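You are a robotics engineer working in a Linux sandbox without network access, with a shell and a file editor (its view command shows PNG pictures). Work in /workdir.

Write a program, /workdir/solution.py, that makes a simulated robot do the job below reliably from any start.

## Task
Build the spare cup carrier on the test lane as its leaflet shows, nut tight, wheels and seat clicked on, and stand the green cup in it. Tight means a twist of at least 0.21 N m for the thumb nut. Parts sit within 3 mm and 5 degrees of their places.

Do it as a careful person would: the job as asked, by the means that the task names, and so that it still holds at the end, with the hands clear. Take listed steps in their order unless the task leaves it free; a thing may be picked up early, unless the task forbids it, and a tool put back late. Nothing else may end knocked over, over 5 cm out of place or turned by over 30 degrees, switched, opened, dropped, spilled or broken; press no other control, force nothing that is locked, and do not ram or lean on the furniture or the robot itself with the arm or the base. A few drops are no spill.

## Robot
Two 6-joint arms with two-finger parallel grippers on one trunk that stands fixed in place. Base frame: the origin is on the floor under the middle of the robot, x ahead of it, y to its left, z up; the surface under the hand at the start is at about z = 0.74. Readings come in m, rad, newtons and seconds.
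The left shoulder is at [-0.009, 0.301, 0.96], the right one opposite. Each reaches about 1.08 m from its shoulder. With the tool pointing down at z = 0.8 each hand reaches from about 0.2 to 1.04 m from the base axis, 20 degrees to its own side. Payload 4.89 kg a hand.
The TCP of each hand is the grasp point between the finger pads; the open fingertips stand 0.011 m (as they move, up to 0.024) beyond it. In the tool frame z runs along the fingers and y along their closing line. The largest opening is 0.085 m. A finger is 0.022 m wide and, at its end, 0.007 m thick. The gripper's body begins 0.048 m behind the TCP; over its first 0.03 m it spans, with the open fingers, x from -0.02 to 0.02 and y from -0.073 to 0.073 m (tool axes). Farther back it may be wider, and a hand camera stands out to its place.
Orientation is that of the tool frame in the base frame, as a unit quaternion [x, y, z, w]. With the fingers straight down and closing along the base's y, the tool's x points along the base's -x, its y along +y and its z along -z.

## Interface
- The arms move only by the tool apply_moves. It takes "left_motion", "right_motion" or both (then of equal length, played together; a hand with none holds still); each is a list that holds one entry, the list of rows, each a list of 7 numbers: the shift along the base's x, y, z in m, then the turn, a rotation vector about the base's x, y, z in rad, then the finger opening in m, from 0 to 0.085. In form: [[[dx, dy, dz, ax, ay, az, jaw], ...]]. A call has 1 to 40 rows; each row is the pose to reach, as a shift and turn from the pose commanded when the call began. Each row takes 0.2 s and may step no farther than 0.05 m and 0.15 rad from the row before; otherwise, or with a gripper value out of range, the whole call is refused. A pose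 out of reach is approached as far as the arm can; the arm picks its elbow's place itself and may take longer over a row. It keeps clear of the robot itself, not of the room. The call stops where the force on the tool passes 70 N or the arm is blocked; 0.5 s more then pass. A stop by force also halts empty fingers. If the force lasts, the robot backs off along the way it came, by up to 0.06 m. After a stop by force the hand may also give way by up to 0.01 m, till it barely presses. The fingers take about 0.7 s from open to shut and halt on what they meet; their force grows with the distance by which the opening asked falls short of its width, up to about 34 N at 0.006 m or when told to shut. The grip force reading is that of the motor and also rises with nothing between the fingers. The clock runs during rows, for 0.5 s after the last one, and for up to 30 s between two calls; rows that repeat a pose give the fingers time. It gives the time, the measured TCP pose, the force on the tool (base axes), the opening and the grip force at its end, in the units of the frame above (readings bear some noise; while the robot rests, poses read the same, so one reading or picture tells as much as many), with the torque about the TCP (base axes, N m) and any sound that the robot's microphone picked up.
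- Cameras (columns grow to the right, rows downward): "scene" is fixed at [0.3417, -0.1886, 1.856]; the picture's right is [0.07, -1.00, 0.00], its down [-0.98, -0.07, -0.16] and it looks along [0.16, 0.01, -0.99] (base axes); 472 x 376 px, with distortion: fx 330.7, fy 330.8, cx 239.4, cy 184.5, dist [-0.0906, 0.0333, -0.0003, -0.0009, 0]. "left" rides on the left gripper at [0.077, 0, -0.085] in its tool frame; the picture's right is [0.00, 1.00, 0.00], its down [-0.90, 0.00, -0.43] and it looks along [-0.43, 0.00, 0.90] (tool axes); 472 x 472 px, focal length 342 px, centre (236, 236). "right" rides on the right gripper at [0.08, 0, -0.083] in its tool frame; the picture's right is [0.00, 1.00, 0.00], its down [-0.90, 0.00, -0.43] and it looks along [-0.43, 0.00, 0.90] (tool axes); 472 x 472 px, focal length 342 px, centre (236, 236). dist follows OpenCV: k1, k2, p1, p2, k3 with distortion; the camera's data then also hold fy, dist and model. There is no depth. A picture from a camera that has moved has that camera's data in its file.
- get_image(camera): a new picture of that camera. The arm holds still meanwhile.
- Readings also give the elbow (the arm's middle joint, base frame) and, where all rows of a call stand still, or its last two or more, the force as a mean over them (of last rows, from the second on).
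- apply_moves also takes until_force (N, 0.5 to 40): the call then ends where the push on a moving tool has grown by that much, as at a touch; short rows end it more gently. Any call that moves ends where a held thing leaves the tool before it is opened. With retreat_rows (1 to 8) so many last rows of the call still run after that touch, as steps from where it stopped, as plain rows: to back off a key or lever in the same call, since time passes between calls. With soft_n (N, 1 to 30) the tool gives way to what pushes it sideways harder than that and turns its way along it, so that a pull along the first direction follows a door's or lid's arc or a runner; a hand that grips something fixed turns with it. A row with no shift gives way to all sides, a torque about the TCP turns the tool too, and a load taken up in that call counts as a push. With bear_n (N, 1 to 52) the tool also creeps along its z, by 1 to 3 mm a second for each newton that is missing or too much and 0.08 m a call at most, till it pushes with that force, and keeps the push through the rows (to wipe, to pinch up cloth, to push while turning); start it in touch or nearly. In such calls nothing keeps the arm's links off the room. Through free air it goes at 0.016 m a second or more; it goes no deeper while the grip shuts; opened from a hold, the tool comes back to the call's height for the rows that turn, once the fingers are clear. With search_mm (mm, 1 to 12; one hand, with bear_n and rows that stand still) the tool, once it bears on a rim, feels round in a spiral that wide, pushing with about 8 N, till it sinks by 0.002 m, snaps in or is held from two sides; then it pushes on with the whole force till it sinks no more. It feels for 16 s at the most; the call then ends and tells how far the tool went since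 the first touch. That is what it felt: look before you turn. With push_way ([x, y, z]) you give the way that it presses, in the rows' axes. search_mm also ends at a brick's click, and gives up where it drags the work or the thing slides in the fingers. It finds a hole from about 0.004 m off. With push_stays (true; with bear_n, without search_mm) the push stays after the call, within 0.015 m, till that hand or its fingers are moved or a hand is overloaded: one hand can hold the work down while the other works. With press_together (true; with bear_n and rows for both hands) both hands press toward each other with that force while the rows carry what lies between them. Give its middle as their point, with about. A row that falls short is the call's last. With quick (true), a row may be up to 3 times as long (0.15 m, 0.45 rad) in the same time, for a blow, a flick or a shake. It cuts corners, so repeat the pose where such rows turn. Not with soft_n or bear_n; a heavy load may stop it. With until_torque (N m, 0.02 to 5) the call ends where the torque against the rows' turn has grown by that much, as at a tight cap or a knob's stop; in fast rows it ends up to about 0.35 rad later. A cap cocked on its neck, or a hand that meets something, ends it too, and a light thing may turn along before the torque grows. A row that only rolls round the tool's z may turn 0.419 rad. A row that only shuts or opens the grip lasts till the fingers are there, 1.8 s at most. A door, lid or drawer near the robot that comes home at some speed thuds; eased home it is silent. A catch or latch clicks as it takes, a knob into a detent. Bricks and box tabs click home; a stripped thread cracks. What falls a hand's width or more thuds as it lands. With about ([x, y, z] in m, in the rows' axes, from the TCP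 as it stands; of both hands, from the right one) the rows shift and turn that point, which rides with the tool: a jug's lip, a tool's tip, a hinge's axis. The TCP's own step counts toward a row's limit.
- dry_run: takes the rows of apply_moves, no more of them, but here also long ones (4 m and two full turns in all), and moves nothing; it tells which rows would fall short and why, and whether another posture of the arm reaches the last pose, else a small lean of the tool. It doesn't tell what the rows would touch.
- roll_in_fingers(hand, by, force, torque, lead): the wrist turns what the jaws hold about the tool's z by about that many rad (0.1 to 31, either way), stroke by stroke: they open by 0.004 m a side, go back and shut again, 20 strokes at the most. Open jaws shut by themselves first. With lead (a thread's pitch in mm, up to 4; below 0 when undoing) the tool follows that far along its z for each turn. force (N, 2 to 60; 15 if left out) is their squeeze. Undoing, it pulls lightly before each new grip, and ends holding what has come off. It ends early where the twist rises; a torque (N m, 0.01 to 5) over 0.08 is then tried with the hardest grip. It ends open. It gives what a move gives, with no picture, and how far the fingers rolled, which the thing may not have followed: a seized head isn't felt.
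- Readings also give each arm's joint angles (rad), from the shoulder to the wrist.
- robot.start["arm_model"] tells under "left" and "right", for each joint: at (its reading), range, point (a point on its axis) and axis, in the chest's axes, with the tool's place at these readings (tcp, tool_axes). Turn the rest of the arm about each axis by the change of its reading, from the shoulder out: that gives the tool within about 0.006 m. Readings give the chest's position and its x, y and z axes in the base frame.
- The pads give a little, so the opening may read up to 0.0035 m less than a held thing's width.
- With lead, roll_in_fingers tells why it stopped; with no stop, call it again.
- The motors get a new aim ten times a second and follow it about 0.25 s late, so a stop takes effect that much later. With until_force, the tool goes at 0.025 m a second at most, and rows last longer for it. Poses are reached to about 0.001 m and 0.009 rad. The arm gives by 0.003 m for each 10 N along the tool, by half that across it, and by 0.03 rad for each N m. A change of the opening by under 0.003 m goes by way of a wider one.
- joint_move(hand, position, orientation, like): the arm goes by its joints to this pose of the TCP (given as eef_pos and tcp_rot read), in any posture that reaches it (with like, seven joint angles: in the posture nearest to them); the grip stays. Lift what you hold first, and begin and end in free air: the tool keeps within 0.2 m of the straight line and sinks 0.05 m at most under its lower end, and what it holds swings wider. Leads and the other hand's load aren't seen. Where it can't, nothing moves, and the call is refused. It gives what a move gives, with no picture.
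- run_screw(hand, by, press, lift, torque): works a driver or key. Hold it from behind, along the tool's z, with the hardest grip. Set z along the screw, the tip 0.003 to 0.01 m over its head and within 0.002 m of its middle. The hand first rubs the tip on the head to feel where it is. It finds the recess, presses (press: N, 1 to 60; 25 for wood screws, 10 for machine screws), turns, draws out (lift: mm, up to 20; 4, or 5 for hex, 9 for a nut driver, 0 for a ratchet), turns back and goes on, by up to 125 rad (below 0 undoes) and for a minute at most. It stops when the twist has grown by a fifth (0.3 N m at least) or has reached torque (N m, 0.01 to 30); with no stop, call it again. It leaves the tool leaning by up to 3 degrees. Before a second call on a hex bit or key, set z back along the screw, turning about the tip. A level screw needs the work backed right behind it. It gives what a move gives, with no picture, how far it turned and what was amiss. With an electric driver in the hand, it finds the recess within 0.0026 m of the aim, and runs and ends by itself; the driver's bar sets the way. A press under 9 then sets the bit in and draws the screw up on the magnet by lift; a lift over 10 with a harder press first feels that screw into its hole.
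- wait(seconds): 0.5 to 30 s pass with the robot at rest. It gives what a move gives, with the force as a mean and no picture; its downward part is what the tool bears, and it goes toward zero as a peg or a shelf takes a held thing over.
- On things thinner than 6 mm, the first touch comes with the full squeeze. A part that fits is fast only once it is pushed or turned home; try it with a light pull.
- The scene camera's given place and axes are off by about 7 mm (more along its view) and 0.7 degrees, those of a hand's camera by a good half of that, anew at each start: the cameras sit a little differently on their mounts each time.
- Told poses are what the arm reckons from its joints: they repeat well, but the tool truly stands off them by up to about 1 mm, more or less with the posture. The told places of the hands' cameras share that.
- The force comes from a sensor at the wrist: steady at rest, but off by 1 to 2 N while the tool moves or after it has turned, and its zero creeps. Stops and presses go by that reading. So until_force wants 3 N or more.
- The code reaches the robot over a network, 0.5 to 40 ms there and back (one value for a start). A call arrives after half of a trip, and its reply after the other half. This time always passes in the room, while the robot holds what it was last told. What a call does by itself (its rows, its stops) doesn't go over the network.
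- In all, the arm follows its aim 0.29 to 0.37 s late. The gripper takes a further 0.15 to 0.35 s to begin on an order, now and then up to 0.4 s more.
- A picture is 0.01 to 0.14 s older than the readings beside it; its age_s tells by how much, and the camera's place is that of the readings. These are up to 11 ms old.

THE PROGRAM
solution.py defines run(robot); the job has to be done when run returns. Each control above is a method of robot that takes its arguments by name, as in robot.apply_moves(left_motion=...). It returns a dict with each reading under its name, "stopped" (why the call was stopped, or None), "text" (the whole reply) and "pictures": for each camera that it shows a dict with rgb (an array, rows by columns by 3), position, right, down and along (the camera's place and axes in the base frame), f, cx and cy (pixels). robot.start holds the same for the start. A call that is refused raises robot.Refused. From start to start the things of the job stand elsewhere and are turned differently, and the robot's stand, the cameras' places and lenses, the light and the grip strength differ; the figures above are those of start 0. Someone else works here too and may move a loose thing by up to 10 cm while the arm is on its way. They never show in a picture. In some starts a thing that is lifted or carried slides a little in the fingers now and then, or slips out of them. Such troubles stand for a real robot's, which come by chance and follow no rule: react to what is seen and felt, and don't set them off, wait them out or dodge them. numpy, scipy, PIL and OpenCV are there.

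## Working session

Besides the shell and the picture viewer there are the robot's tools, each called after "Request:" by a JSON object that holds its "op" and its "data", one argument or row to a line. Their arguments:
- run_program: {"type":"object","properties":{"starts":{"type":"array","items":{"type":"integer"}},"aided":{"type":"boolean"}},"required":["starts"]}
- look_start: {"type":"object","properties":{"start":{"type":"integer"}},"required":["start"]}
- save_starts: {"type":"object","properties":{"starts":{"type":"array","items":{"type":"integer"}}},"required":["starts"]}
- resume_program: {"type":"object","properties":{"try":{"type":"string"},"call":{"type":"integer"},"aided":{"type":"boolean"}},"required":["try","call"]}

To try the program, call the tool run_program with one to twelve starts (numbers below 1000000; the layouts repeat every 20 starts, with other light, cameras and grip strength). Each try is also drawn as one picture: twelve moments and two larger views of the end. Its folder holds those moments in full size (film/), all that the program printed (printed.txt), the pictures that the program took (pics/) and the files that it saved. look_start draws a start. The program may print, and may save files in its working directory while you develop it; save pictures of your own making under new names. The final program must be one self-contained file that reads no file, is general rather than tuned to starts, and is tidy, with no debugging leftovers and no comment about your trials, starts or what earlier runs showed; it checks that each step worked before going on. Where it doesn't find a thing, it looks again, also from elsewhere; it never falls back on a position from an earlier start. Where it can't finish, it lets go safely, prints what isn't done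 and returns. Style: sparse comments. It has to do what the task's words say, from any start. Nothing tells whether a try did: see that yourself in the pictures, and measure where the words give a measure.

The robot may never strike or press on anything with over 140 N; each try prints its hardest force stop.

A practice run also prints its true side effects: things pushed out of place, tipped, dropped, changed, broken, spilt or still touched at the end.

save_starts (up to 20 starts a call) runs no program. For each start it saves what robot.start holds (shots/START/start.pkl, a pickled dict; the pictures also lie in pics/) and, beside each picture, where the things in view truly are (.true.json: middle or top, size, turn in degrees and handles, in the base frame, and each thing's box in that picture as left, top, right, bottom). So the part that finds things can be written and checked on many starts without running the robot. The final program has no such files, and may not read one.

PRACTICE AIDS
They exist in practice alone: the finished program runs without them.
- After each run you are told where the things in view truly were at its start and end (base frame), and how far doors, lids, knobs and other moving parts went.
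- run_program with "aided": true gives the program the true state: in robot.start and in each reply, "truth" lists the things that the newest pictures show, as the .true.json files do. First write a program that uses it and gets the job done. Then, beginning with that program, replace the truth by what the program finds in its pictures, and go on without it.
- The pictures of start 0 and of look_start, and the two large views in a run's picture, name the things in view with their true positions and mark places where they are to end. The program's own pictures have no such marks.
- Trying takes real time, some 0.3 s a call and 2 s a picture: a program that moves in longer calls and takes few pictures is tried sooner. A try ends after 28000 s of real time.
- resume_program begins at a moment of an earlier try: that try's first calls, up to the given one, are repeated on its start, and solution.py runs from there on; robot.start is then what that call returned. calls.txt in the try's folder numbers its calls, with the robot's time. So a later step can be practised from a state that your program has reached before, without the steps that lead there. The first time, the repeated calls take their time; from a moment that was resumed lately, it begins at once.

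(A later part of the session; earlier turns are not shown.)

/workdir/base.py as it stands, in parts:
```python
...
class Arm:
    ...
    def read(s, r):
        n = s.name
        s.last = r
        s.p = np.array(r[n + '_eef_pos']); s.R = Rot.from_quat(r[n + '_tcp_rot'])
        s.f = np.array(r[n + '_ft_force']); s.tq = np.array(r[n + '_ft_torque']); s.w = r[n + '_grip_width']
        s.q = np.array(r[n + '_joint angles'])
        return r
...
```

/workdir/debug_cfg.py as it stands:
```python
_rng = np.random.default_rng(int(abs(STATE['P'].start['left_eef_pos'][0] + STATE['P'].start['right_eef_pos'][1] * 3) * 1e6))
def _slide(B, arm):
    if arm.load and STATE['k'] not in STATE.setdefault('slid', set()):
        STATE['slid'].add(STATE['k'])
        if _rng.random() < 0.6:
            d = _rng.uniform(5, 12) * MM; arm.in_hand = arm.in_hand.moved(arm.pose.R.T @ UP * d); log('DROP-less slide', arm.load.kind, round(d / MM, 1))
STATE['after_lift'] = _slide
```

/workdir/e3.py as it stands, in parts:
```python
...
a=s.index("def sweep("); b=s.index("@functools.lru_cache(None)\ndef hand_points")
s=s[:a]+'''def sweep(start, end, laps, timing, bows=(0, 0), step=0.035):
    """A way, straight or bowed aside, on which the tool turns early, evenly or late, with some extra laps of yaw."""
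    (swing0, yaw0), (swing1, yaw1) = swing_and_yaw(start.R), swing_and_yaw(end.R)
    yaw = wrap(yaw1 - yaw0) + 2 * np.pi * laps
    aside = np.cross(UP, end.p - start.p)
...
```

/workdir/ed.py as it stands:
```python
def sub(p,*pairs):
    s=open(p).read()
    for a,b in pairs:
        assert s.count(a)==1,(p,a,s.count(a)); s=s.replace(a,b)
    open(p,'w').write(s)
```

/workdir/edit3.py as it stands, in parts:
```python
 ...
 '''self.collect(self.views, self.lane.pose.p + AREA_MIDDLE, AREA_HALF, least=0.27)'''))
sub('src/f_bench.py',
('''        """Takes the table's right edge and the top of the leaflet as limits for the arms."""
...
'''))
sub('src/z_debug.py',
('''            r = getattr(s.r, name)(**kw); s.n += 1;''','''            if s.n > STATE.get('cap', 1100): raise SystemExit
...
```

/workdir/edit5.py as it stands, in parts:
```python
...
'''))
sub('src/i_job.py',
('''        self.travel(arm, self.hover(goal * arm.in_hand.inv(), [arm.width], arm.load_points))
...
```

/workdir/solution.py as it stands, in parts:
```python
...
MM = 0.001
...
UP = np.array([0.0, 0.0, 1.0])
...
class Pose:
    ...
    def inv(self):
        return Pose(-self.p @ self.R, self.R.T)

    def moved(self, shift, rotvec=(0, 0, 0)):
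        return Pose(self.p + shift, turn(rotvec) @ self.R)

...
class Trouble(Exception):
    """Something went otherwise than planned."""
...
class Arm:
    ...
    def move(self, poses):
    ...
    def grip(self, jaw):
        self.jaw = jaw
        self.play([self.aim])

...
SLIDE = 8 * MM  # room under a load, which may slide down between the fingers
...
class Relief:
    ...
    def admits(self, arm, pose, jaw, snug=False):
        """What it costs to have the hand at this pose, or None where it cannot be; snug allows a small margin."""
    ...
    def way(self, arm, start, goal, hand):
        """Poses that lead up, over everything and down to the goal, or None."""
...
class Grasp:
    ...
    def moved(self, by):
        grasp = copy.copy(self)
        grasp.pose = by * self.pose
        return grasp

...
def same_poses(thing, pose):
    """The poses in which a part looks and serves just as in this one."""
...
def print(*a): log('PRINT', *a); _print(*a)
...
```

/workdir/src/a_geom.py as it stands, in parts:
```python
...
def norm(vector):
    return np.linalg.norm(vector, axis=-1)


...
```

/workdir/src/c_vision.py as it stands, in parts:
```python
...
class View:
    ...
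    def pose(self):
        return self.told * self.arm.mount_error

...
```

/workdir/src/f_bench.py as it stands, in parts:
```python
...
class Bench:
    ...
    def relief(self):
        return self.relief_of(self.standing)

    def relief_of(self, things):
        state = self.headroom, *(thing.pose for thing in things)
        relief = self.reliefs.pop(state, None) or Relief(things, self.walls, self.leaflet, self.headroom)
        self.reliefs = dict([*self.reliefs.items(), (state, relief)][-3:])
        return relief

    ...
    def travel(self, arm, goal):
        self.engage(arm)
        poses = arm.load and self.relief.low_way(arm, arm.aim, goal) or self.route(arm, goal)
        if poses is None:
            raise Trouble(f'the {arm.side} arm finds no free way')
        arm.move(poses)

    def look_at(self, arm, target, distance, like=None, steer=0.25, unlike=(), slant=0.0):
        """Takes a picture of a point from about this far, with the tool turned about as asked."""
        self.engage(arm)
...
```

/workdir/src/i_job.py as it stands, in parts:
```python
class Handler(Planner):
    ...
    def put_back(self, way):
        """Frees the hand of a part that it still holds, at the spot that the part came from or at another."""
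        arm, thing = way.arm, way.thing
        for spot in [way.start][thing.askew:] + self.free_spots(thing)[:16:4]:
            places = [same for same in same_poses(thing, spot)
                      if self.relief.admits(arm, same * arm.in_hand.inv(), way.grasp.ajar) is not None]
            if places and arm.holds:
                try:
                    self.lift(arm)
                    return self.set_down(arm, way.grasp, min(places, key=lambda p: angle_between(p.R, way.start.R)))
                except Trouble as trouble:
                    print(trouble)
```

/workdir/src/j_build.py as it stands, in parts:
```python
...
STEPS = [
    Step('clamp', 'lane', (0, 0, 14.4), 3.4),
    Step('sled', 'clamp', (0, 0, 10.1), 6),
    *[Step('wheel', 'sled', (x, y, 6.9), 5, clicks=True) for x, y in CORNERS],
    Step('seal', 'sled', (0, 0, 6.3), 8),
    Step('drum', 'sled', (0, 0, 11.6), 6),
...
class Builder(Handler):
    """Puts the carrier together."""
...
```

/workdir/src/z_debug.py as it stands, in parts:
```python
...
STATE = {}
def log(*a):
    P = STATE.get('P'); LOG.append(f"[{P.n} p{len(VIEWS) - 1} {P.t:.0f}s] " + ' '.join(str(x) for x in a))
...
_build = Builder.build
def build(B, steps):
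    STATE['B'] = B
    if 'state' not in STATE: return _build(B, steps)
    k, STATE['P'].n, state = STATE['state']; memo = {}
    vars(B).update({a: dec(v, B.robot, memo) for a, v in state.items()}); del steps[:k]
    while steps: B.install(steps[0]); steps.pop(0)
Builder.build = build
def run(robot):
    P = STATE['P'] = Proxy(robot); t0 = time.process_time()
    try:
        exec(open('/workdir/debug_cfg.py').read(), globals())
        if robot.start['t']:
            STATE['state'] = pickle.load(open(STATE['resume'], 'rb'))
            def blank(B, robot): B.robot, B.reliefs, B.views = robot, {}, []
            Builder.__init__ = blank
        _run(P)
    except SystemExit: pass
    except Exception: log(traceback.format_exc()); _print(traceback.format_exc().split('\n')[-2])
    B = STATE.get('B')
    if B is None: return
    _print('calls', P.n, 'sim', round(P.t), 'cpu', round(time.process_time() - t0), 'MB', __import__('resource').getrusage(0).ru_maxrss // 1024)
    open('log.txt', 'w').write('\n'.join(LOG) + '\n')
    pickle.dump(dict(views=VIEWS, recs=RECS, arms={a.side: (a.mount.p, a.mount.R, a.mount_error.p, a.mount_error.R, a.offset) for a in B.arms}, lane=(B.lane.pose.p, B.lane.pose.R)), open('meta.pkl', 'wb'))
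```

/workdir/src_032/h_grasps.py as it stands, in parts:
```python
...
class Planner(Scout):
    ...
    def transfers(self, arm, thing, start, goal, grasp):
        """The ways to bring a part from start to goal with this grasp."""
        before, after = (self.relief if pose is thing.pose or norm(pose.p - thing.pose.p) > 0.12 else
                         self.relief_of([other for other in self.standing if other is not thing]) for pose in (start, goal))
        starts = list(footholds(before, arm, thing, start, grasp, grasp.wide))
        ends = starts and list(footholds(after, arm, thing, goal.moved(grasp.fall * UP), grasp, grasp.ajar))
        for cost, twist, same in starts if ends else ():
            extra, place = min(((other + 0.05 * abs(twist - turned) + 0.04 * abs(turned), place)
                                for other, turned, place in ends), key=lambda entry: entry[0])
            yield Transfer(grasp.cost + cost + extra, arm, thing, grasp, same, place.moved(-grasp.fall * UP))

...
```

Request:
{"op": "run_program", "data": {
  "starts": [61,62,63,64,65,66],
  "aided": true
}}

```text
start 61: the program ran to its end; ended at 287 s after 119 calls; force stops 0; side effects: none; picture: runs/037_start61/film.png
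truly, at the start (base frame, m): belt clamp middle [0.422, -0.422, 0.761], turned -164.0 degrees; carrier sled middle [0.63, 0.077, 0.761], turned 51.0 degrees; drum seal middle [0.808, -0.09, 0.752], turned -88.0 degrees; carrier drum middle [0.868, 0.167, 0.759], turned 1.0 degrees; ballast weight middle [0.583, -0.361, 0.751], turned -28.0 degrees; sensor slug middle [0.588, -0.538, 0.753], turned -20.0 degrees; ballast weight middle [0.982, -0.435, 0.751], turned 115.0 degrees; sensor slug middle [0.52, -0.337, 0.753], turned -76.0 degrees; test cup middle [0.885, -0.434, 0.793], turned -99.0 degrees; guide wheel middle [0.525, -0.147, 0.747], turned -72.0 degrees; guide wheel middle [0.766, -0.406, 0.747], turned -107.0 degrees; guide wheel middle [0.606, -0.295, 0.747], turned -139.0 degrees; guide wheel middle [0.836, -0.541, 0.747], turned -165.0 degrees; thumb nut middle [0.663, -0.498, 0.747], turned -59.0 degrees; cup seat middle [0.822, -0.245, 0.754], turned 90.0 degrees; orange valve cap middle [0.612, 0.37, 0.756], turned 90.0 degrees
truly, at the end (base frame, m): carrier sled middle [0.63, 0.077, 0.761], turned 51.0 degrees; drum seal middle [0.808, -0.09, 0.752], turned -88.0 degrees; carrier drum middle [0.868, 0.167, 0.759], turned 1.0 degrees; ballast weight middle [0.583, -0.361, 0.751], turned -28.0 degrees; sensor slug middle [0.588, -0.538, 0.753], turned -20.0 degrees; sensor slug middle [0.52, -0.337, 0.753], turned -76.0 degrees; test cup middle [0.885, -0.434, 0.793], turned -99.0 degrees; guide wheel middle [0.525, -0.147, 0.747], turned -72.0 degrees; guide wheel middle [0.766, -0.406, 0.747], turned -107.0 degrees; guide wheel middle [0.606, -0.295, 0.747], turned -139.0 degrees; guide wheel middle [0.836, -0.541, 0.747], turned -165.0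 degrees; thumb nut middle [0.663, -0.498, 0.747], turned -59.0 degrees; cup seat middle [0.822, -0.245, 0.754], turned 90.0 degrees; orange valve cap middle [0.612, 0.37, 0.756], turned 90.0 degrees; yellow valve cap middle [0.612, 0.43, 0.756], turned 90.0 degrees
the clamp does not go into its place
stopped: the clamp cannot be set down
not done: clamp, sled, wheel, wheel, wheel, wheel, seal, drum, nut, weight, weight, slug, slug, seat, cup
calls 119 sim 287 cpu 66 MB 661

start 62: the program ran to its end; ended at 1107 s after 498 calls; force stops 0; side effects: none; picture: runs/037_start62/film.png
truly, at the start (base frame, m): belt clamp middle [0.751, -0.303, 0.761], turned 93.0 degrees; carrier sled middle [0.769, 0.156, 0.761], turned -40.0 degrees; drum seal middle [0.964, -0.092, 0.752], turned -113.0 degrees; carrier drum middle [0.941, 0.143, 0.759], turned 88.0 degrees; ballast weight middle [0.703, -0.344, 0.751], turned -166.0 degrees; sensor slug middle [0.633, -0.182, 0.753], turned 86.0 degrees; ballast weight middle [0.853, -0.423, 0.751], turned -28.0 degrees; sensor slug middle [0.748, -0.08, 0.753], turned 76.0 degrees; test cup middle [1.035, -0.445, 0.793], turned -52.0 degrees; guide wheel middle [0.697, -0.441, 0.747], turned -20.0 degrees; guide wheel middle [0.66, -0.119, 0.747], turned 52.0 degrees; guide wheel middle [0.745, -0.039, 0.747], turned -52.0 degrees; guide wheel middle [0.692, -0.167, 0.747], turned -29.0 degrees; thumb nut middle [0.895, -0.493, 0.747], turned 177.0 degrees; cup seat middle [0.929, -0.265, 0.754], turned 120.0 degrees
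truly, at the end (base frame, m): belt clamp middle [0.833, -0.09, 0.776], turned 90.0 degrees; carrier sled middle [0.833, -0.089, 0.785], turned 90.0 degrees; carrier drum middle [0.833, -0.089, 0.795], turned 90.0 degrees; sensor slug middle [0.871, -0.09, 0.793], turned 76.0 degrees; test cup middle [0.831, -0.088, 0.872], turned -33.0 degrees; guide wheel middle [0.883, -0.029, 0.779], turned 9.0 degrees; guide wheel middle [0.783, -0.149, 0.779], turned 45.0 degrees; guide wheel middle [0.783, -0.029, 0.779], turned -52.0 degrees; guide wheel middle [0.883, -0.149, 0.779], turned -29.0 degrees; cup seat middle [0.833, -0.089, 0.823], turned 134.0 degrees
the sled is not where it was seen
the right arm did not get through (stopped in row 3 (right hand): the force on the tool changed by as much as was asked; the commanded pose now lies on the row's line, as far along as the tool got)
the cup does not go into its place
the carrier is built and the cup stands in it
calls 498 sim 1107 cpu 254 MB 661

start 63: the program ran to its end; ended at 990 s after 446 calls; force stops 0; side effects: none; picture: runs/037_start63/film.png
truly, at the start (base frame, m): belt clamp middle [0.479, -0.467, 0.761], turned -6.0 degrees; carrier sled middle [0.566, 0.181, 0.761], turned -172.0 degrees; drum seal middle [0.809, 0.033, 0.752], turned -120.0 degrees; carrier drum middle [0.767, 0.203, 0.759], turned -176.0 degrees; ballast weight middle [0.571, 0.025, 0.751], turned -25.0 degrees; sensor slug middle [0.91, -0.436, 0.753], turned -151.0 degrees; ballast weight middle [0.618, -0.426, 0.751], turned -49.0 degrees; sensor slug middle [0.573, -0.584, 0.753], turned 37.0 degrees; test cup middle [0.565, -0.276, 0.793], turned 53.0 degrees; guide wheel middle [0.821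, -0.558, 0.747], turned -132.0 degrees; guide wheel middle [0.693, -0.407, 0.747], turned -83.0 degrees; guide wheel middle [0.669, -0.362, 0.747], turned 171.0 degrees; guide wheel middle [0.713, -0.548, 0.747], turned 84.0 degrees; thumb nut middle [0.555, -0.157, 0.747], turned 179.0 degrees; cup seat middle [0.8, -0.29, 0.754], turned 102.0 degrees; seal rest middle [0.809, 0.033, 0.745], turned -120.0 degrees
truly, at the end (base frame, m): belt clamp middle [0.682, -0.139, 0.775], turned 91.0 degrees; carrier sled middle [0.683, -0.139, 0.785], turned 91.0 degrees; carrier drum middle [0.682, -0.139, 0.795], turned 91.0 degrees; ballast weight middle [0.682, -0.107, 0.791], turned -34.0 degrees; test cup middle [0.683, -0.138, 0.872], turned 70.0 degrees; guide wheel middle [0.734, -0.198, 0.779], turned -177.0 degrees; guide wheel middle [0.632, -0.08, 0.779], turned -52.0 degrees; guide wheel middle [0.732, -0.078, 0.779], turned -165.0 degrees; guide wheel middle [0.634, -0.2, 0.779], turned 54.0 degrees; thumb nut middle [0.683, -0.139, 0.801], turned 169.0 degrees; cup seat middle [0.682, -0.139, 0.823], turned 115.0 degrees; orange valve cap middle [0.612, 0.37, 0.756], turned 90.0 degrees; yellow valve cap middle [0.612, 0.43, 0.756], turned 90.0 degrees; red valve cap middle [0.612, 0.49, 0.756], turned 90.0 degrees
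the clamp is not where it was seen
the carrier is built and the cup stands in it
calls 446 sim 990 cpu 169 MB 662

start 64: the program ran to its end; ended at 868 s after 414 calls; force stops 0; side effects: none; picture: runs/037_start64/film.png
truly, at the start (base frame, m): belt clamp middle [0.625, -0.575, 0.761], turned -16.0 degrees; carrier sled middle [0.459, 0.014, 0.761], turned 83.0 degrees; drum seal middle [0.708, -0.097, 0.752], turned -91.0 degrees; carrier drum middle [0.688, 0.175, 0.759], turned 167.0 degrees; ballast weight middle [0.55, -0.346, 0.751], turned -65.0 degrees; sensor slug middle [0.382, -0.415, 0.753], turned 6.0 degrees; ballast weight middle [0.489, -0.465, 0.751], turned 162.0 degrees; sensor slug middle [0.427, -0.124, 0.753], turned -68.0 degrees; test cup middle [0.714, -0.48, 0.793], turned 19.0 degrees; guide wheel middle [0.379, -0.491, 0.747], turned -97.0 degrees; guide wheel middle [0.314, -0.518, 0.747], turned 49.0 degrees; guide wheel middle [0.527, -0.27, 0.747], turned 157.0 degrees; guide wheel middle [0.57, -0.446, 0.747], turned 121.0 degrees; thumb nut middle [0.495, -0.321, 0.747], turned -115.0 degrees; cup seat middle [0.707, -0.297, 0.754], turned 73.0 degrees; seal rest middle [0.708, -0.097, 0.745], turned -91.0 degrees
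truly, at the end (base frame, m): carrier sled middle [0.582, -0.14, 0.785], turned 90.0 degrees; drum seal middle [0.583, -0.14, 0.774], turned -72.0 degrees; carrier drum middle [0.582, -0.141, 0.795], turned 89.0 degrees; sensor slug middle [0.544, -0.141, 0.793], turned -76.0 degrees; test cup middle [0.583, -0.14, 0.872], turned 56.0 degrees; guide wheel middle [0.533, -0.08, 0.779], turned -38.0 degrees; guide wheel middle [0.532, -0.2, 0.779], turned 115.0 degrees; guide wheel middle [0.632, -0.201, 0.779], turned -113.0 degrees; guide wheel middle [0.633, -0.081, 0.779], turned 158.0 degrees; thumb nut middle [0.582, -0.14, 0.801], turned -115.0 degrees; cup seat middle [0.582, -0.141, 0.823], turned 87.0 degrees
the carrier is built and the cup stands in it
calls 414 sim 868 cpu 123 MB 663

start 65: the program ran to its end; ended at 957 s after 436 calls; force stops 0; side effects: none; picture: runs/037_start65/film.png
truly, at the start (base frame, m): belt clamp middle [0.465, -0.449, 0.761], turned 118.0 degrees; carrier sled middle [0.55, 0.199, 0.761], turned -16.0 degrees; drum seal middle [0.771, 0.034, 0.752], turned -79.0 degrees; carrier drum middle [0.763, 0.298, 0.759], turned -77.0 degrees; ballast weight middle [0.733, -0.115, 0.751], turned 78.0 degrees; sensor slug middle [0.554, -0.526, 0.753], turned 118.0 degrees; ballast weight middle [0.49, -0.054, 0.751], turned -72.0 degrees; sensor slug middle [0.842, -0.343, 0.753], turned 18.0 degrees; test cup middle [0.745, -0.473, 0.793], turned -64.0 degrees; guide wheel middle [0.457, -0.138, 0.747], turned -85.0 degrees; guide wheel middle [0.574, -0.452, 0.747], turned -3.0 degrees; guide wheel middle [0.513, -0.223, 0.747], turned 6.0 degrees; guide wheel middle [0.719, -0.183, 0.747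], turned -122.0 degrees; thumb nut middle [0.57, -0.332, 0.747], turned -177.0 degrees; cup seat middle [0.707, -0.298, 0.754], turned 90.0 degrees; seal rest middle [0.771, 0.034, 0.745], turned -79.0 degrees
truly, at the end (base frame, m): belt clamp middle [0.633, -0.09, 0.776], turned 90.0 degrees; carrier sled middle [0.633, -0.091, 0.785], turned -90.0 degrees; carrier drum middle [0.633, -0.09, 0.795], turned -90.0 degrees; ballast weight middle [0.632, -0.123, 0.791], turned 25.0 degrees; test cup middle [0.632, -0.092, 0.872], turned -28.0 degrees; guide wheel middle [0.583, -0.03, 0.779], turned -79.0 degrees; guide wheel middle [0.683, -0.031, 0.779], turned 20.0 degrees; guide wheel middle [0.583, -0.15, 0.779], turned -114.0 degrees; cup seat middle [0.633, -0.09, 0.823], turned 108.0 degrees; yellow valve cap middle [0.562, 0.48, 0.756], turned 90.0 degrees; red valve cap middle [0.562, 0.54, 0.756], turned 90.0 degrees
the cup does not go into its place
the carrier is built and the cup stands in it
calls 436 sim 957 cpu 120 MB 661

start 66: the program ran to its end; ended at 957 s after 442 calls; force stops 0; side effects: none; picture: runs/037_start66/film.png
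truly, at the start (base frame, m): belt clamp middle [0.613, -0.416, 0.761], turned -167.0 degrees; carrier sled middle [0.416, 0.166, 0.761], turned 168.0 degrees; drum seal middle [0.712, 0.009, 0.752], turned -82.0 degrees; carrier drum middle [0.726, 0.214, 0.759], turned -173.0 degrees; ballast weight middle [0.753, -0.315, 0.751], turned -70.0 degrees; sensor slug middle [0.646, -0.501, 0.753], turned 158.0 degrees; ballast weight middle [0.337, -0.364, 0.751], turned -73.0 degrees; sensor slug middle [0.458, -0.188, 0.753], turned 141.0 degrees; test cup middle [0.551, -0.51, 0.793], turned 15.0 degrees; guide wheel middle [0.611, -0.325, 0.747], turned -100.0 degrees; guide wheel middle [0.44, -0.324, 0.747], turned -18.0 degrees; guide wheel middle [0.726, -0.452, 0.747], turned 102.0 degrees; guide wheel middle [0.51, -0.323, 0.747], turned -102.0 degrees; thumb nut middle [0.553, -0.269, 0.747], turned -71.0 degrees; cup seat middle [0.712, -0.185, 0.754], turned 85.0 degrees; seal rest middle [0.712, 0.009, 0.745], turned -82.0 degrees
truly, at the end (base frame, m): belt clamp middle [0.583, -0.09, 0.775], turned -90.0 degrees; carrier sled middle [0.583, -0.09, 0.785], turned 90.0 degrees; carrier drum middle [0.583, -0.09, 0.795], turned 90.0 degrees; ballast weight middle [0.583, -0.057, 0.791], turned -47.0 degrees; sensor slug middle [0.545, -0.09, 0.793], turned 148.0 degrees; test cup middle [0.584, -0.089, 0.872], turned 50.0 degrees; guide wheel middle [0.533, -0.03, 0.779], turned -71.0 degrees; guide wheel middle [0.633, -0.03, 0.779], turned -10.0 degrees; guide wheel middle [0.633, -0.15, 0.779], turned 131.0 degrees; guide wheel middle [0.533, -0.15, 0.779], turned -79.0 degrees; thumb nut middle [0.583, -0.09, 0.801], turned -80.0 degrees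; cup seat middle [0.583, -0.09, 0.823], turned 93.0 degrees; orange valve cap middle [0.512, 0.42, 0.756], turned 90.0 degrees; yellow valve cap middle [0.512, 0.48, 0.756], turned 90.0 degrees; red valve cap middle [0.512, 0.54, 0.756], turned 90.0 degrees; pilot lens middle [0.607, 0.42, 0.751], turned 90.0 degrees
the right arm did not get through (stopped in row 14 (right hand): the held thing left the tool; the commanded pose is now the measured one)
the carrier is built and the cup stands in it
calls 442 sim 957 cpu 131 MB 661
```

```bash
cd /workdir; sed -n '/STEP clamp/,$p' runs/037_start61/log.txt | cut -c1-230; for s in 62 63 64 65 66; do grep -E 'STEP|DROP-less|hold |lower|PRESS|PRINT|short' runs/037_start$s/log.txt | awk '/STEP/{f=0} /DROP-less/{f=1} f' | sed 's/  */ /g' | cut -c1-170 > /tmp/sl$s.txt; done; wc -l /tmp/sl6*.txt; cat /tmp/sl62.txt /tmp/sl65.txt
```

```text
[86 p39 212s] STEP clamp
[90 p41 218s]   measure lane [0.58 0.68] rise -0.3 d [-0.16  0.17  0.  ] rot [ 0.05 -0.07  0.02] lane [0. 0. 0.] 0.0
[90 p41 218s] pick clamp right lean 0 cost 0.09 [ 422. -422.  740.]
[94 p43 224s]   measure clamp [0.53] rise -0.3 d [-0.07 -1.4   0.  ] rot [ 0.01 -0.    0.59] lane [-284.    258.67    0.56] -74.3
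[96 p44 226s]   measure clamp [0.54 0.66] rise -1.1 d [-0.09  0.24  0.  ] rot [-0.02 -0.   -0.27] lane [-283.76  258.77    0.56] -74.6
[100 p44 231s] DROP-less slide clamp 5.3
[102 p45 238s]    TRUTH clamp held [ 683. -141.  798.] tilt 0 off [ 0.9 -0.4 -5.2] in tool [ 0.5 -0.9  5.2]
[102 p45 238s]   hold clamp 0.69 d [ 0.79 -0.07 -0.  ] rot [0.33 0.22 0.16] w 26.1/26.1 true [-0.2 -1.   5.2] tilt 0
[104 p45 243s]   lower gap 5.6 touch true [-0.8 -1.2  5. ] tilt 0
[106 p45 262s]   PRESS 12 4 d [0.11 1.1  0.01] gap 5.6 19s true [-0.9 -1.2  5. ] tilt 0 F [ 1.4 -2.6  0.5]
[107 p45 263s]    short 2 d [-2.3   2.6  -0.57] rot [-0.08  0.08 -0.  ] [ 681. -139.  793.] F [ 0.2 -0.1 -1.1] T [ 0.02  0.03 -0.02] true [-0.3 -0.5  5.2] tilt 0 None
[108 p45 264s]    short 3 d [-2.2   2.5  -0.37] rot [-0.08 -0.08 -0.08] [ 681. -139.  793.] F [ 0.2  0.1 -1.1] T [-0.01  0.03 -0.01] true [-0.4 -0.4  5.4] tilt 0 None
[111 p46 267s]    TRUTH clamp held [ 683. -140.  798.] tilt 1 off [ 1.2  0.9 -5.7] in tool [-0.9 -1.2  5.7]
[111 p46 267s]   hold clamp 0.64 d [-0.01  0.09  0.  ] rot [-0.25  0.13  0.04] w 26.1/26.1 true [-0.8 -1.2  5.7] tilt 1
[113 p46 272s]   lower gap 5.7 touch true [-0.5 -1.2  5.1] tilt 0
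[114 p46 278s]   PRESS 12 6 d [0.01 1.2  0.31] gap 5.4 6s true [-0.5 -1.4  4.8] tilt 0 F [ 0.4 -0.2  0.5]
[115 p46 279s] PRINT the clamp does not go into its place
[115 p46 279s] PRINT stopped: the clamp cannot be set down
[119 p46 287s] PRINT not done: clamp, sled, wheel, wheel, wheel, wheel, seal, drum, nut, weight, weight, slug, slug, seat, cup
   48 /tmp/sl62.txt
   42 /tmp/sl63.txt
   20 /tmp/sl64.txt
   37 /tmp/sl65.txt
   39 /tmp/sl66.txt
  186 total
[69 p31 156s] DROP-less slide clamp 7.7
[71 p32 160s] hold clamp 0.69 d [0.54 1.06 9.32] rot [ 0.08 -0.17 -0.09] w 25.9/25.9 true [-1. -0.4 -1.7] tilt 0
[73 p32 165s] lower gap -1.5 touch true [-0.5 -1. -2.1] tilt 0
[149 p57 350s] DROP-less slide wheel 10.0
[151 p58 358s] hold wheel 0.55 d [0.06 0.81 9.67] rot [ 0.06 -0.01 -0. ] w 21.5/21.5 true [-0.9 1. 0.7] tilt 0
[153 p58 362s] lower gap 11.3 touch true [-0.4 1. -0.3] tilt 1
[154 p58 364s] PRESS 12 4 d [ 0.76 0.14 11. ] gap 0.3 2s true [-1. 0.8 -0.3] tilt 0 F [-0.9 0.1 1.6]
[168 p62 380s] DROP-less slide wheel 5.7
[170 p63 383s] hold wheel 0.60 d [0.01 0.85 6.55] rot [-0.08 -0. 0. ] w 21.5/21.5 true [ 0.5 -0. -0.8] tilt 1
[172 p63 387s] lower gap -0.6 touch true [-0.2 0.9 -1.2] tilt 0
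[189 p68 412s] DROP-less slide wheel 11.8
[191 p69 420s] hold wheel 0.52 d [-2.23 0.82 13.06] rot [-0.04 -0.02 -0.01] w 21.1/21.1 true [-0.6 -1.6 -1.4] tilt 0
[193 p69 423s] lower gap 10.4 touch true [-0.6 -1.3 -1.4] tilt 0
[194 p69 426s] PRESS 12 4 d [-1.99 0.14 11.23] gap -1.0 3s true [-0.6 -1.4 -1.7] tilt 0 F [-1.2 -0.4 1.7]
[209 p73 447s] DROP-less slide wheel 10.0
[211 p74 449s] hold wheel 0.58 d [ 0.04 0.7 10.05] rot [ 0.04 0.01 -0. ] w 21.8/21.8 true [-0.5 1.3 0.2] tilt 0
[213 p74 453s] lower gap 11.3 touch true [-0.1 0.2 -0.3] tilt 1
[214 p74 455s] PRESS 12 4 d [ 0.68 -0.2 11.3 ] gap -0.0 3s true [-0.7 0.4 -0.6] tilt 0 F [0. 0.1 1.4]
[254 p86 520s] DROP-less slide drum 10.4
[256 p87 525s] hold drum 0.60 d [ 2.41 0.07 10.86] rot [-0.13 0. -0.23] w 24.8/24.8 true [ 0.4 0.3 -0.3] tilt 0
[258 p87 532s] lower gap -0.2 touch true [ 0.1 -0.3 -1.1] tilt 0
[274 p91 567s] DROP-less slide nut 9.8
[276 p92 570s] hold nut 0.63 d [-4.54 1.28 12.68] rot [-0.18 0.05 -0.07] w 28.1/28.1 true [ 0.6 -0.7 -4. ] tilt 0
[278 p92 574s] lower gap -3.9 free true [ 1.3 -0.7 -3.7] tilt 0
[297 p98 603s] hold nut 0.67 d [-0. 1.38 -0. ] rot [ 0.02 -0.03 0. ] w 27.4/27.4 true [-0.6 -0. -0.5] tilt 0
[299 p98 608s] lower gap 0.9 touch true [-0.1 -0.3 -0.1] tilt 0
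[345 p113 832s] DROP-less slide weight 11.4
[347 p114 837s] hold weight 0.71 d [-2.35 0.85 13.06] rot [ 0.04 -0.03 0.01] w 24.4/24.4 true [-1. -0.3 -1.7] tilt 0
[349 p114 844s] lower gap -1.7 touch true [-0.3 -0.3 -1.4] tilt 0
[381 p124 885s] DROP-less slide slug 9.9
[383 p125 888s] hold slug 0.43 d [0.03 0.89 9.43] rot [ 0.1 -0.02 -0. ] w 13.7/13.7 true [-0.1 0.6 -0. ] tilt 0
[385 p125 895s] lower gap 0.6 touch true [-0.1 0.3 0.9] tilt 0
[427 p139 946s] DROP-less slide seat 8.6
[429 p140 951s] hold seat 0.66 d [0.35 0.61 8.83] rot [ 0.15 0.46 -0. ] w 15.5/15.5 true [-0. -0.2 -0.1] tilt 0
[431 p140 955s] lower gap -0.4 touch true [ 0.3 0.5 -0.7] tilt 0
[447 p145 978s] DROP-less slide cup 8.8
[449 p146 985s] hold cup 0.74 d [1.36 2.64 0.15] rot [0.34 0.26 0.09] w 5.2/5.2 true [-4.5 -1.9 7.2] tilt 0
[451 p146 991s] lower gap 8.9 touch true [-4.3 -1.6 8.1] tilt 1
[453 p146 1009s] PRESS 12 4 d [ 2.26 -0.24 2.01] gap 8.1 18s true [-4.6 -1.4 7.2] tilt 0 F [ 0.2 -0.3 1.4]
[456 p147 1012s] hold cup 0.77 d [0.34 0.42 0.07] rot [-0.17 0.34 -0.1 ] w 4.8/5.2 true [-4.3 -2.1 7.5] tilt 1
[458 p147 1018s] lower gap 8.0 touch true [-4.7 -1.4 7. ] tilt 0
[460 p147 1037s] PRESS 12 6 d [0.67 3.09 0.6 ] gap 7.3 18s true [-3.3 -2.3 6.9] tilt 1 F [0.1 0. 1.4]
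[463 p147 1040s] PRINT the cup does not go into its place
[466 p148 1048s] hold cup 0.75 d [ 1.02 -0.55 0.42] rot [-0. 0.64 -0.08] w 4.8/5.2 true [-1. -0.5 8. ] tilt 4
[468 p148 1053s] lower gap 9.2 touch true [-1.1 -0.7 7.4] tilt 4
[488 p154 1089s] hold cup 0.40 d [-0.54 -0.64 0.29] rot [ 0.15 0.01 -0.06] w 5.2/5.2 true [-1.2 1.5 -1. ] tilt 2
[490 p154 1096s] lower gap -0.3 touch true [-0.9 1.8 -1.3] tilt 2
[498 p156 1107s] PRINT the carrier is built and the cup stands in it
[90 p39 191s] DROP-less slide sled 6.6
[92 p40 196s] hold sled 0.60 d [0.59 0.02 7.03] rot [ 0.06 0.03 -0.03] w 15.9/15.9 true [ 0.9 -0.6 -0.4] tilt 0
[94 p40 205s] lower gap -0.3 touch true [ 1.6 0. -0.3] tilt 0
[132 p52 255s] DROP-less slide wheel 9.3
[134 p53 261s] hold wheel 0.60 d [-0.01 -0.41 9.02] rot [-0.02 -0.01 0. ] w 21.9/21.9 true [-0.4 1.2 0.2] tilt 0
[136 p53 265s] lower gap 11.4 touch true [-0.5 1.4 -0.2] tilt 0
[137 p53 267s] PRESS 12 4 d [ 0.26 0.09 11. ] gap 0.4 3s true [ 0.7 0.8 -0.2] tilt 0 F [-0.1 -0.6 1.2]
[172 p63 323s] DROP-less slide wheel 8.9
[174 p64 329s] hold wheel 0.65 d [-1.78 0.15 10. ] rot [ 0.09 -0.01 0.02] w 21.9/21.9 true [ 1.8 -0.1 -1.5] tilt 1
[176 p64 334s] lower gap -1.2 touch true [ 1.2 0.1 -1.7] tilt 0
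[219 p77 402s] DROP-less slide drum 6.8
[221 p78 408s] hold drum 0.60 d [0.08 0.08 7.58] rot [-0.07 -0.22 0. ] w 24.9/24.9 true [ 0.6 -0.3 -1.2] tilt 0
[223 p78 416s] lower gap 0.4 touch true [ 0.3 -0.7 -0.5] tilt 1
[245 p85 446s] DROP-less slide nut 11.3
[247 p86 451s] hold nut 0.70 d [ 0.06 -0.09 12.33] rot [-0. 0.01 0. ] w 27.6/27.6 true [ 0.4 0.4 -1.3] tilt 0
[249 p86 456s] lower gap -0.3 touch true [ 1.3 0.9 -1.3] tilt 0
[269 p92 642s] DROP-less slide weight 6.5
[271 p93 646s] hold weight 0.72 d [ 0. -0.2 7.8] rot [-0.43 0.01 -0. ] w 24.3/24.3 true [-0.6 2.5 -1.1] tilt 0
[273 p93 653s] lower gap -1.4 touch true [ 0.2 2.6 -1.1] tilt 0
[340 p115 757s] DROP-less slide slug 5.9
[342 p116 764s] hold slug 0.67 d [3.07 0. 5.35] rot [ 0.06 0.02 -0.04] w 13.5/13.5 true [ 0.7 -0.2 -0.6] tilt 1
[344 p116 771s] lower gap -0.5 touch true [ 0.4 -0.1 -0.4] tilt 0
[384 p129 826s] DROP-less slide cup 8.3
[386 p130 833s] hold cup 0.72 d [ 2.51 2.89 -0.35] rot [ 0.1 -0.39 0.05] w 3.9/3.9 true [-0.7 0.5 7.6] tilt 1
[388 p130 839s] lower gap 7.5 touch true [-1. 0.7 7.5] tilt 0
[390 p130 858s] PRESS 12 4 d [ 0.71 -3.36 -0.37] gap 7.8 19s true [-1. 0.1 7.8] tilt 1 F [-0.8 2.1 2. ]
[391 p130 859s] short 2 d [-0.4 -2.1 -0.92] rot [-0.46 0.59 -0.29] [621. -55. 948.] F [-0.1 0. -0.2] T [-0.03 0.01 -0.01] true [-0.5 1.1 8.4] tilt 1 None
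[392 p130 860s] short 3 d [-0.4 -2.1 -0.82] rot [-0.44 0.48 -0.28] [621. -55. 948.] F [-0.2 0.1 -0.3] T [-0.05 0. 0. ] true [-1.3 0.6 7.5] tilt 1 None
[395 p131 863s] hold cup 0.75 d [ 0.18 0.51 -0.06] rot [-0.48 0.32 -0.04] w 3.9/3.9 true [-1.1 0.9 8. ] tilt 1
[397 p131 869s] lower gap 7.5 touch true [-0.8 0.9 7.4] tilt 0
[399 p131 888s] PRESS 12 6 d [-0.85 -3.83 -0.7 ] gap 8.1 19s true [1.1 1.3 7. ] tilt 2 F [-1.1 1.1 0.9]
[400 p131 889s] PRINT the cup does not go into its place
[403 p132 897s] hold cup 0.64 d [3.42 0. 4.02] rot [-0.1 3.8 -0.49] w 3.9/3.9 true [ 1.3 -0.8 3.1] tilt 2
[405 p132 903s] lower gap 3.2 touch true [ 0.5 -0.6 2.3] tilt 1
[424 p138 936s] hold cup 0.74 d [ 2.41 -2.37 -0.3 ] rot [ 0.14 -0.2 -0.02] w 5.1/5.1 true [-2.6 -1.7 -0.5] tilt 0
[426 p138 943s] lower gap -0.2 touch true [-2.4 -0.7 -0.3] tilt 0
[436 p140 957s] PRINT the carrier is built and the cup stands in it
```

```bash
cd /workdir; grep -n -B14 -A8 'did not get through' runs/037_start62/log.txt | sed 's/  */ /g' | cut -c1-230; cat /tmp/sl63.txt /tmp/sl64.txt /tmp/sl66.txt | grep -E 'DROP|hold|PRINT|PRESS' | awk '/DROP/{printf "\n%s %s:", $6, $7; next} /hold/{sub(/.*true/,""); printf " H%s", $0; next} {sub(/^[^]]*\]/,""); printf " |%s", substr($0,1,60)}'
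```

```text
122-[335 p110 816s] pick weight right lean 10 cost 0.92 [ 853. -423. 740.]
123-[339 p112 821s] measure weight [0.8] rise -0.2 d [-0.39 -0.04 0. ] rot [-0. -0. 0.] lane [-333.2 -20.04 -0.03] 
124-[341 p113 826s] measure weight [0.81 0.67] rise 0.2 d [0. 0.05 0. ] rot [ 0. -0. -0.] lane [-333.15 -20.04 -0.03] 
125-[345 p113 832s] DROP-less slide weight 11.4
126-[347 p114 837s] TRUTH weight held [ 832. -123. 839.] tilt 0 off [ -0.2 1.4 -11.8] in tool [-3.3 0.6 11.4]
127-[347 p114 837s] hold weight 0.71 d [-2.35 0.85 13.06] rot [ 0.04 -0.03 0.01] w 24.4/24.4 true [-1. -0.3 -1.7] tilt 0
128-[349 p114 844s] lower gap -1.7 touch true [-0.3 -0.3 -1.4] tilt 0
129-[355 p116 850s] measure weight [0.64 0.68] rise -0.3 d [0.78 0.77 0. ] rot [-0. 0.01 0. ] lane [-32.92 -0.66 40.3 ] 
130-[355 p116 850s] STEP slug
131-[359 p118 857s] measure drum [0.64 0.69] rise -0.6 d [-1.28 -1.37 0. ] rot [-0.02 -0.03 1.76] lane [-1.01 0.38 36.1 ] 0.4
132-[359 p118 857s] pick slug right lean 0 cost 0.61 [748. -80. 740.]
133-[361 p119 859s] measure slug [0.82] rise -0.0 d [-0.44 -0.43 0. ] rot [ 0. -0. 0.] lane [ 9.5 85.19 -0.04] 
134-[362 p119 862s] short 4 d [ 6.61 -3.95 23.83] rot [-1.6 -2.39 -0.57] [747. -81. 808.] F [ 5.9 -14.1 41.2] T [-0.73 -0.44 -0.06] None
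135-[363 p119 863s] short 3 d [ 6.51 -3.95 23.73] rot [-1.49 -2.28 -0.57] [747. -81. 808.] F [ 5.2 -13.9 41.1] T [-0.74 -0.48 -0.08] None
136:[364 p119 864s] PRINT the right arm did not get through (stopped in row 3 (right hand): the force on the tool changed by as much as was asked; the commanded pose now lies on the row's line, as far along as the tool got)
137-[371 p121 872s] measure drum [0.58 0.68] rise -0.4 d [-1.01 1.08 0. ] rot [-0.01 0.03 -0.68] lane [ 0.06 1.39 36.1 ] -0.3
138-[371 p121 872s] pick slug right lean 0 cost 0.66 [ 633. -182. 740.]
139-[375 p123 877s] measure slug [0.7] rise -0.0 d [ 1.03 -0.31 0. ] rot [ 0. 0. -0.] lane [-91.97 198.83 -0.11] 
140-[377 p124 879s] measure slug [0.72 0.57] rise -0.5 d [-0.11 0.1 0. ] rot [-0. 0. 0.] lane [-91.87 198.94 -0.11] 
141-[381 p124 885s] DROP-less slide slug 9.9
142-[383 p125 888s] TRUTH slug held [793. -88. 836.] tilt 0 off [ 0.1 1.5 -9.4] in tool [-0.1 1.5 9.4]
143-[383 p125 888s] hold slug 0.43 d [0.03 0.89 9.43] rot [ 0.1 -0.02 -0. ] w 13.7/13.7 true [-0.1 0.6 -0. ] tilt 0
144-[385 p125 895s] lower gap 0.6 touch true [-0.1 0.3 0.9] tilt 0

wheel 6.7: H [-0.1 -0.4 -2. ] tilt 0
wheel 7.4: H [-0.4 0. -2. ] tilt 0
wheel 9.9: H [ 2.3 -0.2 -4.4] tilt 0
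wheel 9.7: H [-3.7 -0.2 8.7] tilt 1 | PRESS 12 4 d [-5.75 -0. 9.27] gap 9.8 2s true [-3.8 -0.1 8.
seal 10.1: H [-2.7 -0.2 9.8] tilt 0 | PRESS 12 4 d [-4.64 7.01 0.98] gap 11.8 18s true [-2.9 -0.4 H [-1.2 0.8 -0.6] tilt 5
drum 11.1: H [ 0.8 0.5 -0.8] tilt 0
nut 11.3: H [ 0.6 -0.2 -1. ] tilt 0
weight 8.6: H [0.4 0.2 0.3] tilt 0
weight 7.4: H [-0.4 -0.8 -3.5] tilt 0
slug 9.8: H [-0.6 -0.6 -1. ] tilt 0
seat 5.8: H [-0.9 0.2 5.2] tilt 0
cup 10.5: H [-1.1 1. 3.5] tilt 0 | PRINT the carrier is built and the cup stands in it
sled 6.5: H [-1.4 0.6 6.6] tilt 0 | PRESS 12 4 d [ 2.31 -1.79 0.6 ] gap 5.9 18s true [-1.9 1. 6
wheel 8.0: H [-0.6 -0.3 -0.7] tilt 1
wheel 5.0: H [-3.1 -0.8 4.1] tilt 0 | PRESS 12 4 d [-3.65 -0.11 10.16] gap 5.5 2s true [-2.7 -1.1
nut 5.1: H [-0.4 -0.9 -1.2] tilt 0
slug 10.0: H [-0.4 -0.6 -2.4] tilt 0
seat 11.8: H [-1.7 -0.5 0. ] tilt 0
sled 9.5: H [ 0. -0. -1.] tilt 0
wheel 5.7: H [-0. 0.7 -1.5] tilt 0
wheel 8.7: H [ 0.2 0.8 -2.3] tilt 0
wheel 7.4: H [ 0.5 -1.5 -5. ] tilt 0 | PRESS 12 4 d [-2.09 -0.84 11.01] gap -4.6 3s true [ 0.6 -1.
seal 10.8: | PRINT the right arm did not get through (stopped in row 14  H [ 0.7 -1.8 0.3] tilt 2
drum 9.4: H [ 0.7 -0.4 -0.3] tilt 0
nut 11.7: H [ 0.7 -0.2 -1. ] tilt 0
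slug 5.5: H [-0.7 -1.1 -0.9] tilt 0
slug 10.8: H [-0.2 0.1 -0.4] tilt 0
seat 11.0: H [-0.4 0.4 -0.7] tilt 0
cup 11.5: H [-4.7 0.2 9.4] tilt 1 | PRESS 12 4 d [0.57 4.11 0. ] gap 10.7 18s true [-4. 0.4 9.2 H [-2.7 -0.3 2.7] tilt 2 | PRINT the carrier is built and the cup stands in it
```

```bash
cd /workdir; cat > edit6.py <<'EOF'
from ed import *
sub('src/f_bench.py',
('''            raise Trouble(f'the {arm.side} arm finds no free way')
        arm.move(poses)
''','''            raise Trouble(f'the {arm.side} arm finds no free way')
        if not arm.load and arm.jaw < arm.width - 4 * MM:
            arm.grip(arm.jaw)
        arm.move(poses)
'''))
sub('src/i_job.py',
('''            places = [same for same in same_poses(thing, spot)
''','''            places = [same for same in same_poses(thing, spot) if self.relief.admits(
'''),
('''                      if self.relief.admits(arm, same * arm.in_hand.inv(), way.grasp.ajar) is not None]
''','''                arm, same.moved(SLIDE * UP) * arm.in_hand.inv(), way.grasp.ajar) is not None]
'''))
EOF
python3 edit6.py; python3 - <<'EOF'
from ed import *
sub('/workdir/src/i_job.py',
('''            places = [same for same in same_poses(thing, spot) if self.relief.admits(
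                arm, same.moved(SLIDE * UP) * arm.in_hand.inv(), way.grasp.ajar) is not None]
''','''            tools = ((same, same.moved(SLIDE * UP) * arm.in_hand.inv()) for same in same_poses(thing, spot))
            places = [same for same, tool in tools if self.relief.admits(arm, tool, way.grasp.ajar) is not None]
'''))
EOF
./build.sh final; awk 'length>120{print FILENAME": "FNR": "length": "$0}' src/[a-y]_*.py; python3 -m pyflakes solution.py 2>&1 | head; python3 - <<'EOF'
import ast,re,collections
s=open('/workdir/solution.py').read(); t=ast.parse(s)
names=[n.name for n in ast.walk(t) if isinstance(n,(ast.FunctionDef,ast.ClassDef))]+[x.id for n in t.body if isinstance(n,ast.Assign) for tg in n.targets for x in ast.walk(tg) if isinstance(x,ast.Name)]
names+=[n.attr for n in ast.walk(t) if isinstance(n,ast.Attribute) and isinstance(n.ctx,ast.Store)]
print([n for n in set(names) if len(re.findall(r'\b'+n+r'\b',s))<2])
stores={n.attr for n in ast.walk(t) if isinstance(n,ast.Attribute) and isinstance(n.ctx,ast.Store)}; loads={n.attr for n in ast.walk(t) if isinstance(n,ast.Attribute) and isinstance(n.ctx,ast.Load)}
print('never read',stores-loads)
for f in ast.walk(t):
    if isinstance(f,ast.FunctionDef):
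        st={n.id for n in ast.walk(f) if isinstance(n,ast.Name) and isinstance(n.ctx,ast.Store)}|{a.arg for a in f.args.args}; ld={n.id for n in ast.walk(f) if isinstance(n,ast.Name) and isinstance(n.ctx,ast.Load)}
        if st-ld-{'_','self'}: print(f.name,st-ld-{'_','self'})
EOF
grep -n '#' solution.py
```

```text
1978 solution.py
src/h_grasps.py: 126: 122:     """The like poses of a part at which the hand can come down into this grasp, with their cost and the wrist's angle."""
src/h_grasps.py: 145: 124:                          self.relief_of([other for other in self.standing if other is not thing]) for pose in (start, goal))
src/h_grasps.py: 162: 122:                     heapq.heappush(queue, (way.cost + 0.15 * (arm is not self.active) + 0.7 * repeated, next(order), way))
src/y_run.py: 10: 126:     print('not done: ' + ', '.join(step.kind for step in steps) if steps else 'the carrier is built and the cup stands in it')
python3.13: No module named pyflakes
['__mul__', '__call__']
never read set()
flanks {'eye'}
693:SLIDE = 8 * MM  # room under a load, which may slide down between the fingers
748:        height = np.maximum(height, np.float32(TABLE + headroom))  # for parts whose places are not known
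758:            if not thing.fixed:  # someone may have moved it since it was seen
1064:        # Both arms take the lane for their common reference.
1090:         'seat': [(0, 56, 7)], 'cup': [(0, 99, 8.2)]}  # degrees: from, to, step
1095:AREA_MIDDLE, AREA_HALF = np.array([0, -0.03, 0]), np.array([0.38, 0.51])  # this job's part of the table, from the lane
1361:        # Small parts look alike from both ends; one that tips over points away from where it stood.
1626:        grid = np.arange(-4, 4.1, 0.5) * MM if not thing.toppled else np.arange(-12, 12.1, 0.75) * MM  # it may roll
1772:NUT_TORQUES = (0.3, 0.3, 0.3, 0.27, 0.25, 0.235)  # N m, less each time that the fingers may have slipped first
1828:            # The fingers creep up the nut as they turn it, so the turns count as much as the hand's height.
```

```bash
cd /workdir; cat > edit7.py <<'EOF'
from ed import *
sub('src/h_grasps.py',
('''    """The like poses of a part at which the hand can come down into this grasp, with their cost and the wrist's angle."""''',
 '''    """The like poses of a part at which the hand can come down into this grasp, with cost and wrist angle."""'''),
('''        before, after = (self.relief if pose is thing.pose or norm(pose.p - thing.pose.p) > 0.12 else
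                         self.relief_of([other for other in self.standing if other is not thing]) for pose in (start, goal))
''','''        others = [other for other in self.standing if other is not thing]
        before, after = (self.relief if pose is thing.pose or norm(pose.p - thing.pose.p) > 0.12
                         else self.relief_of(others) for pose in (start, goal))
'''),
('''                    heapq.heappush(queue, (way.cost + 0.15 * (arm is not self.active) + 0.7 * repeated, next(order), way))
''','''                    cost = way.cost + 0.15 * (arm is not self.active) + 0.7 * repeated
                    heapq.heappush(queue, (cost, next(order), way))
'''))
open('src/y_run.py','w').write('''

def run(robot):
    builder, steps = Builder(robot), list(STEPS)
    for phase in (lambda: builder.build(steps), builder.retire):
        try:
            phase()
        except Exception as problem:  # whatever it is, the hand still has to let go and leave
            print(f'stopped by {type(problem).__name__}: {problem}')
    if steps:
        print('not done:', ', '.join(step.kind for step in steps))
    else:
        print('the carrier is built and the cup stands in it')
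''')
sub('src/z_debug.py',
('''    if 'state' not in STATE: return _build(B, steps)
''','''    if 'state' not in STATE:
        try: return _build(B, steps)
        except Exception: log(traceback.format_exc()); raise
'''))
EOF
python3 edit7.py; : > debug_cfg.py; ./build.sh final; rm -rf src_038; cp -r src src_038
```

```text
1983 solution.py
```

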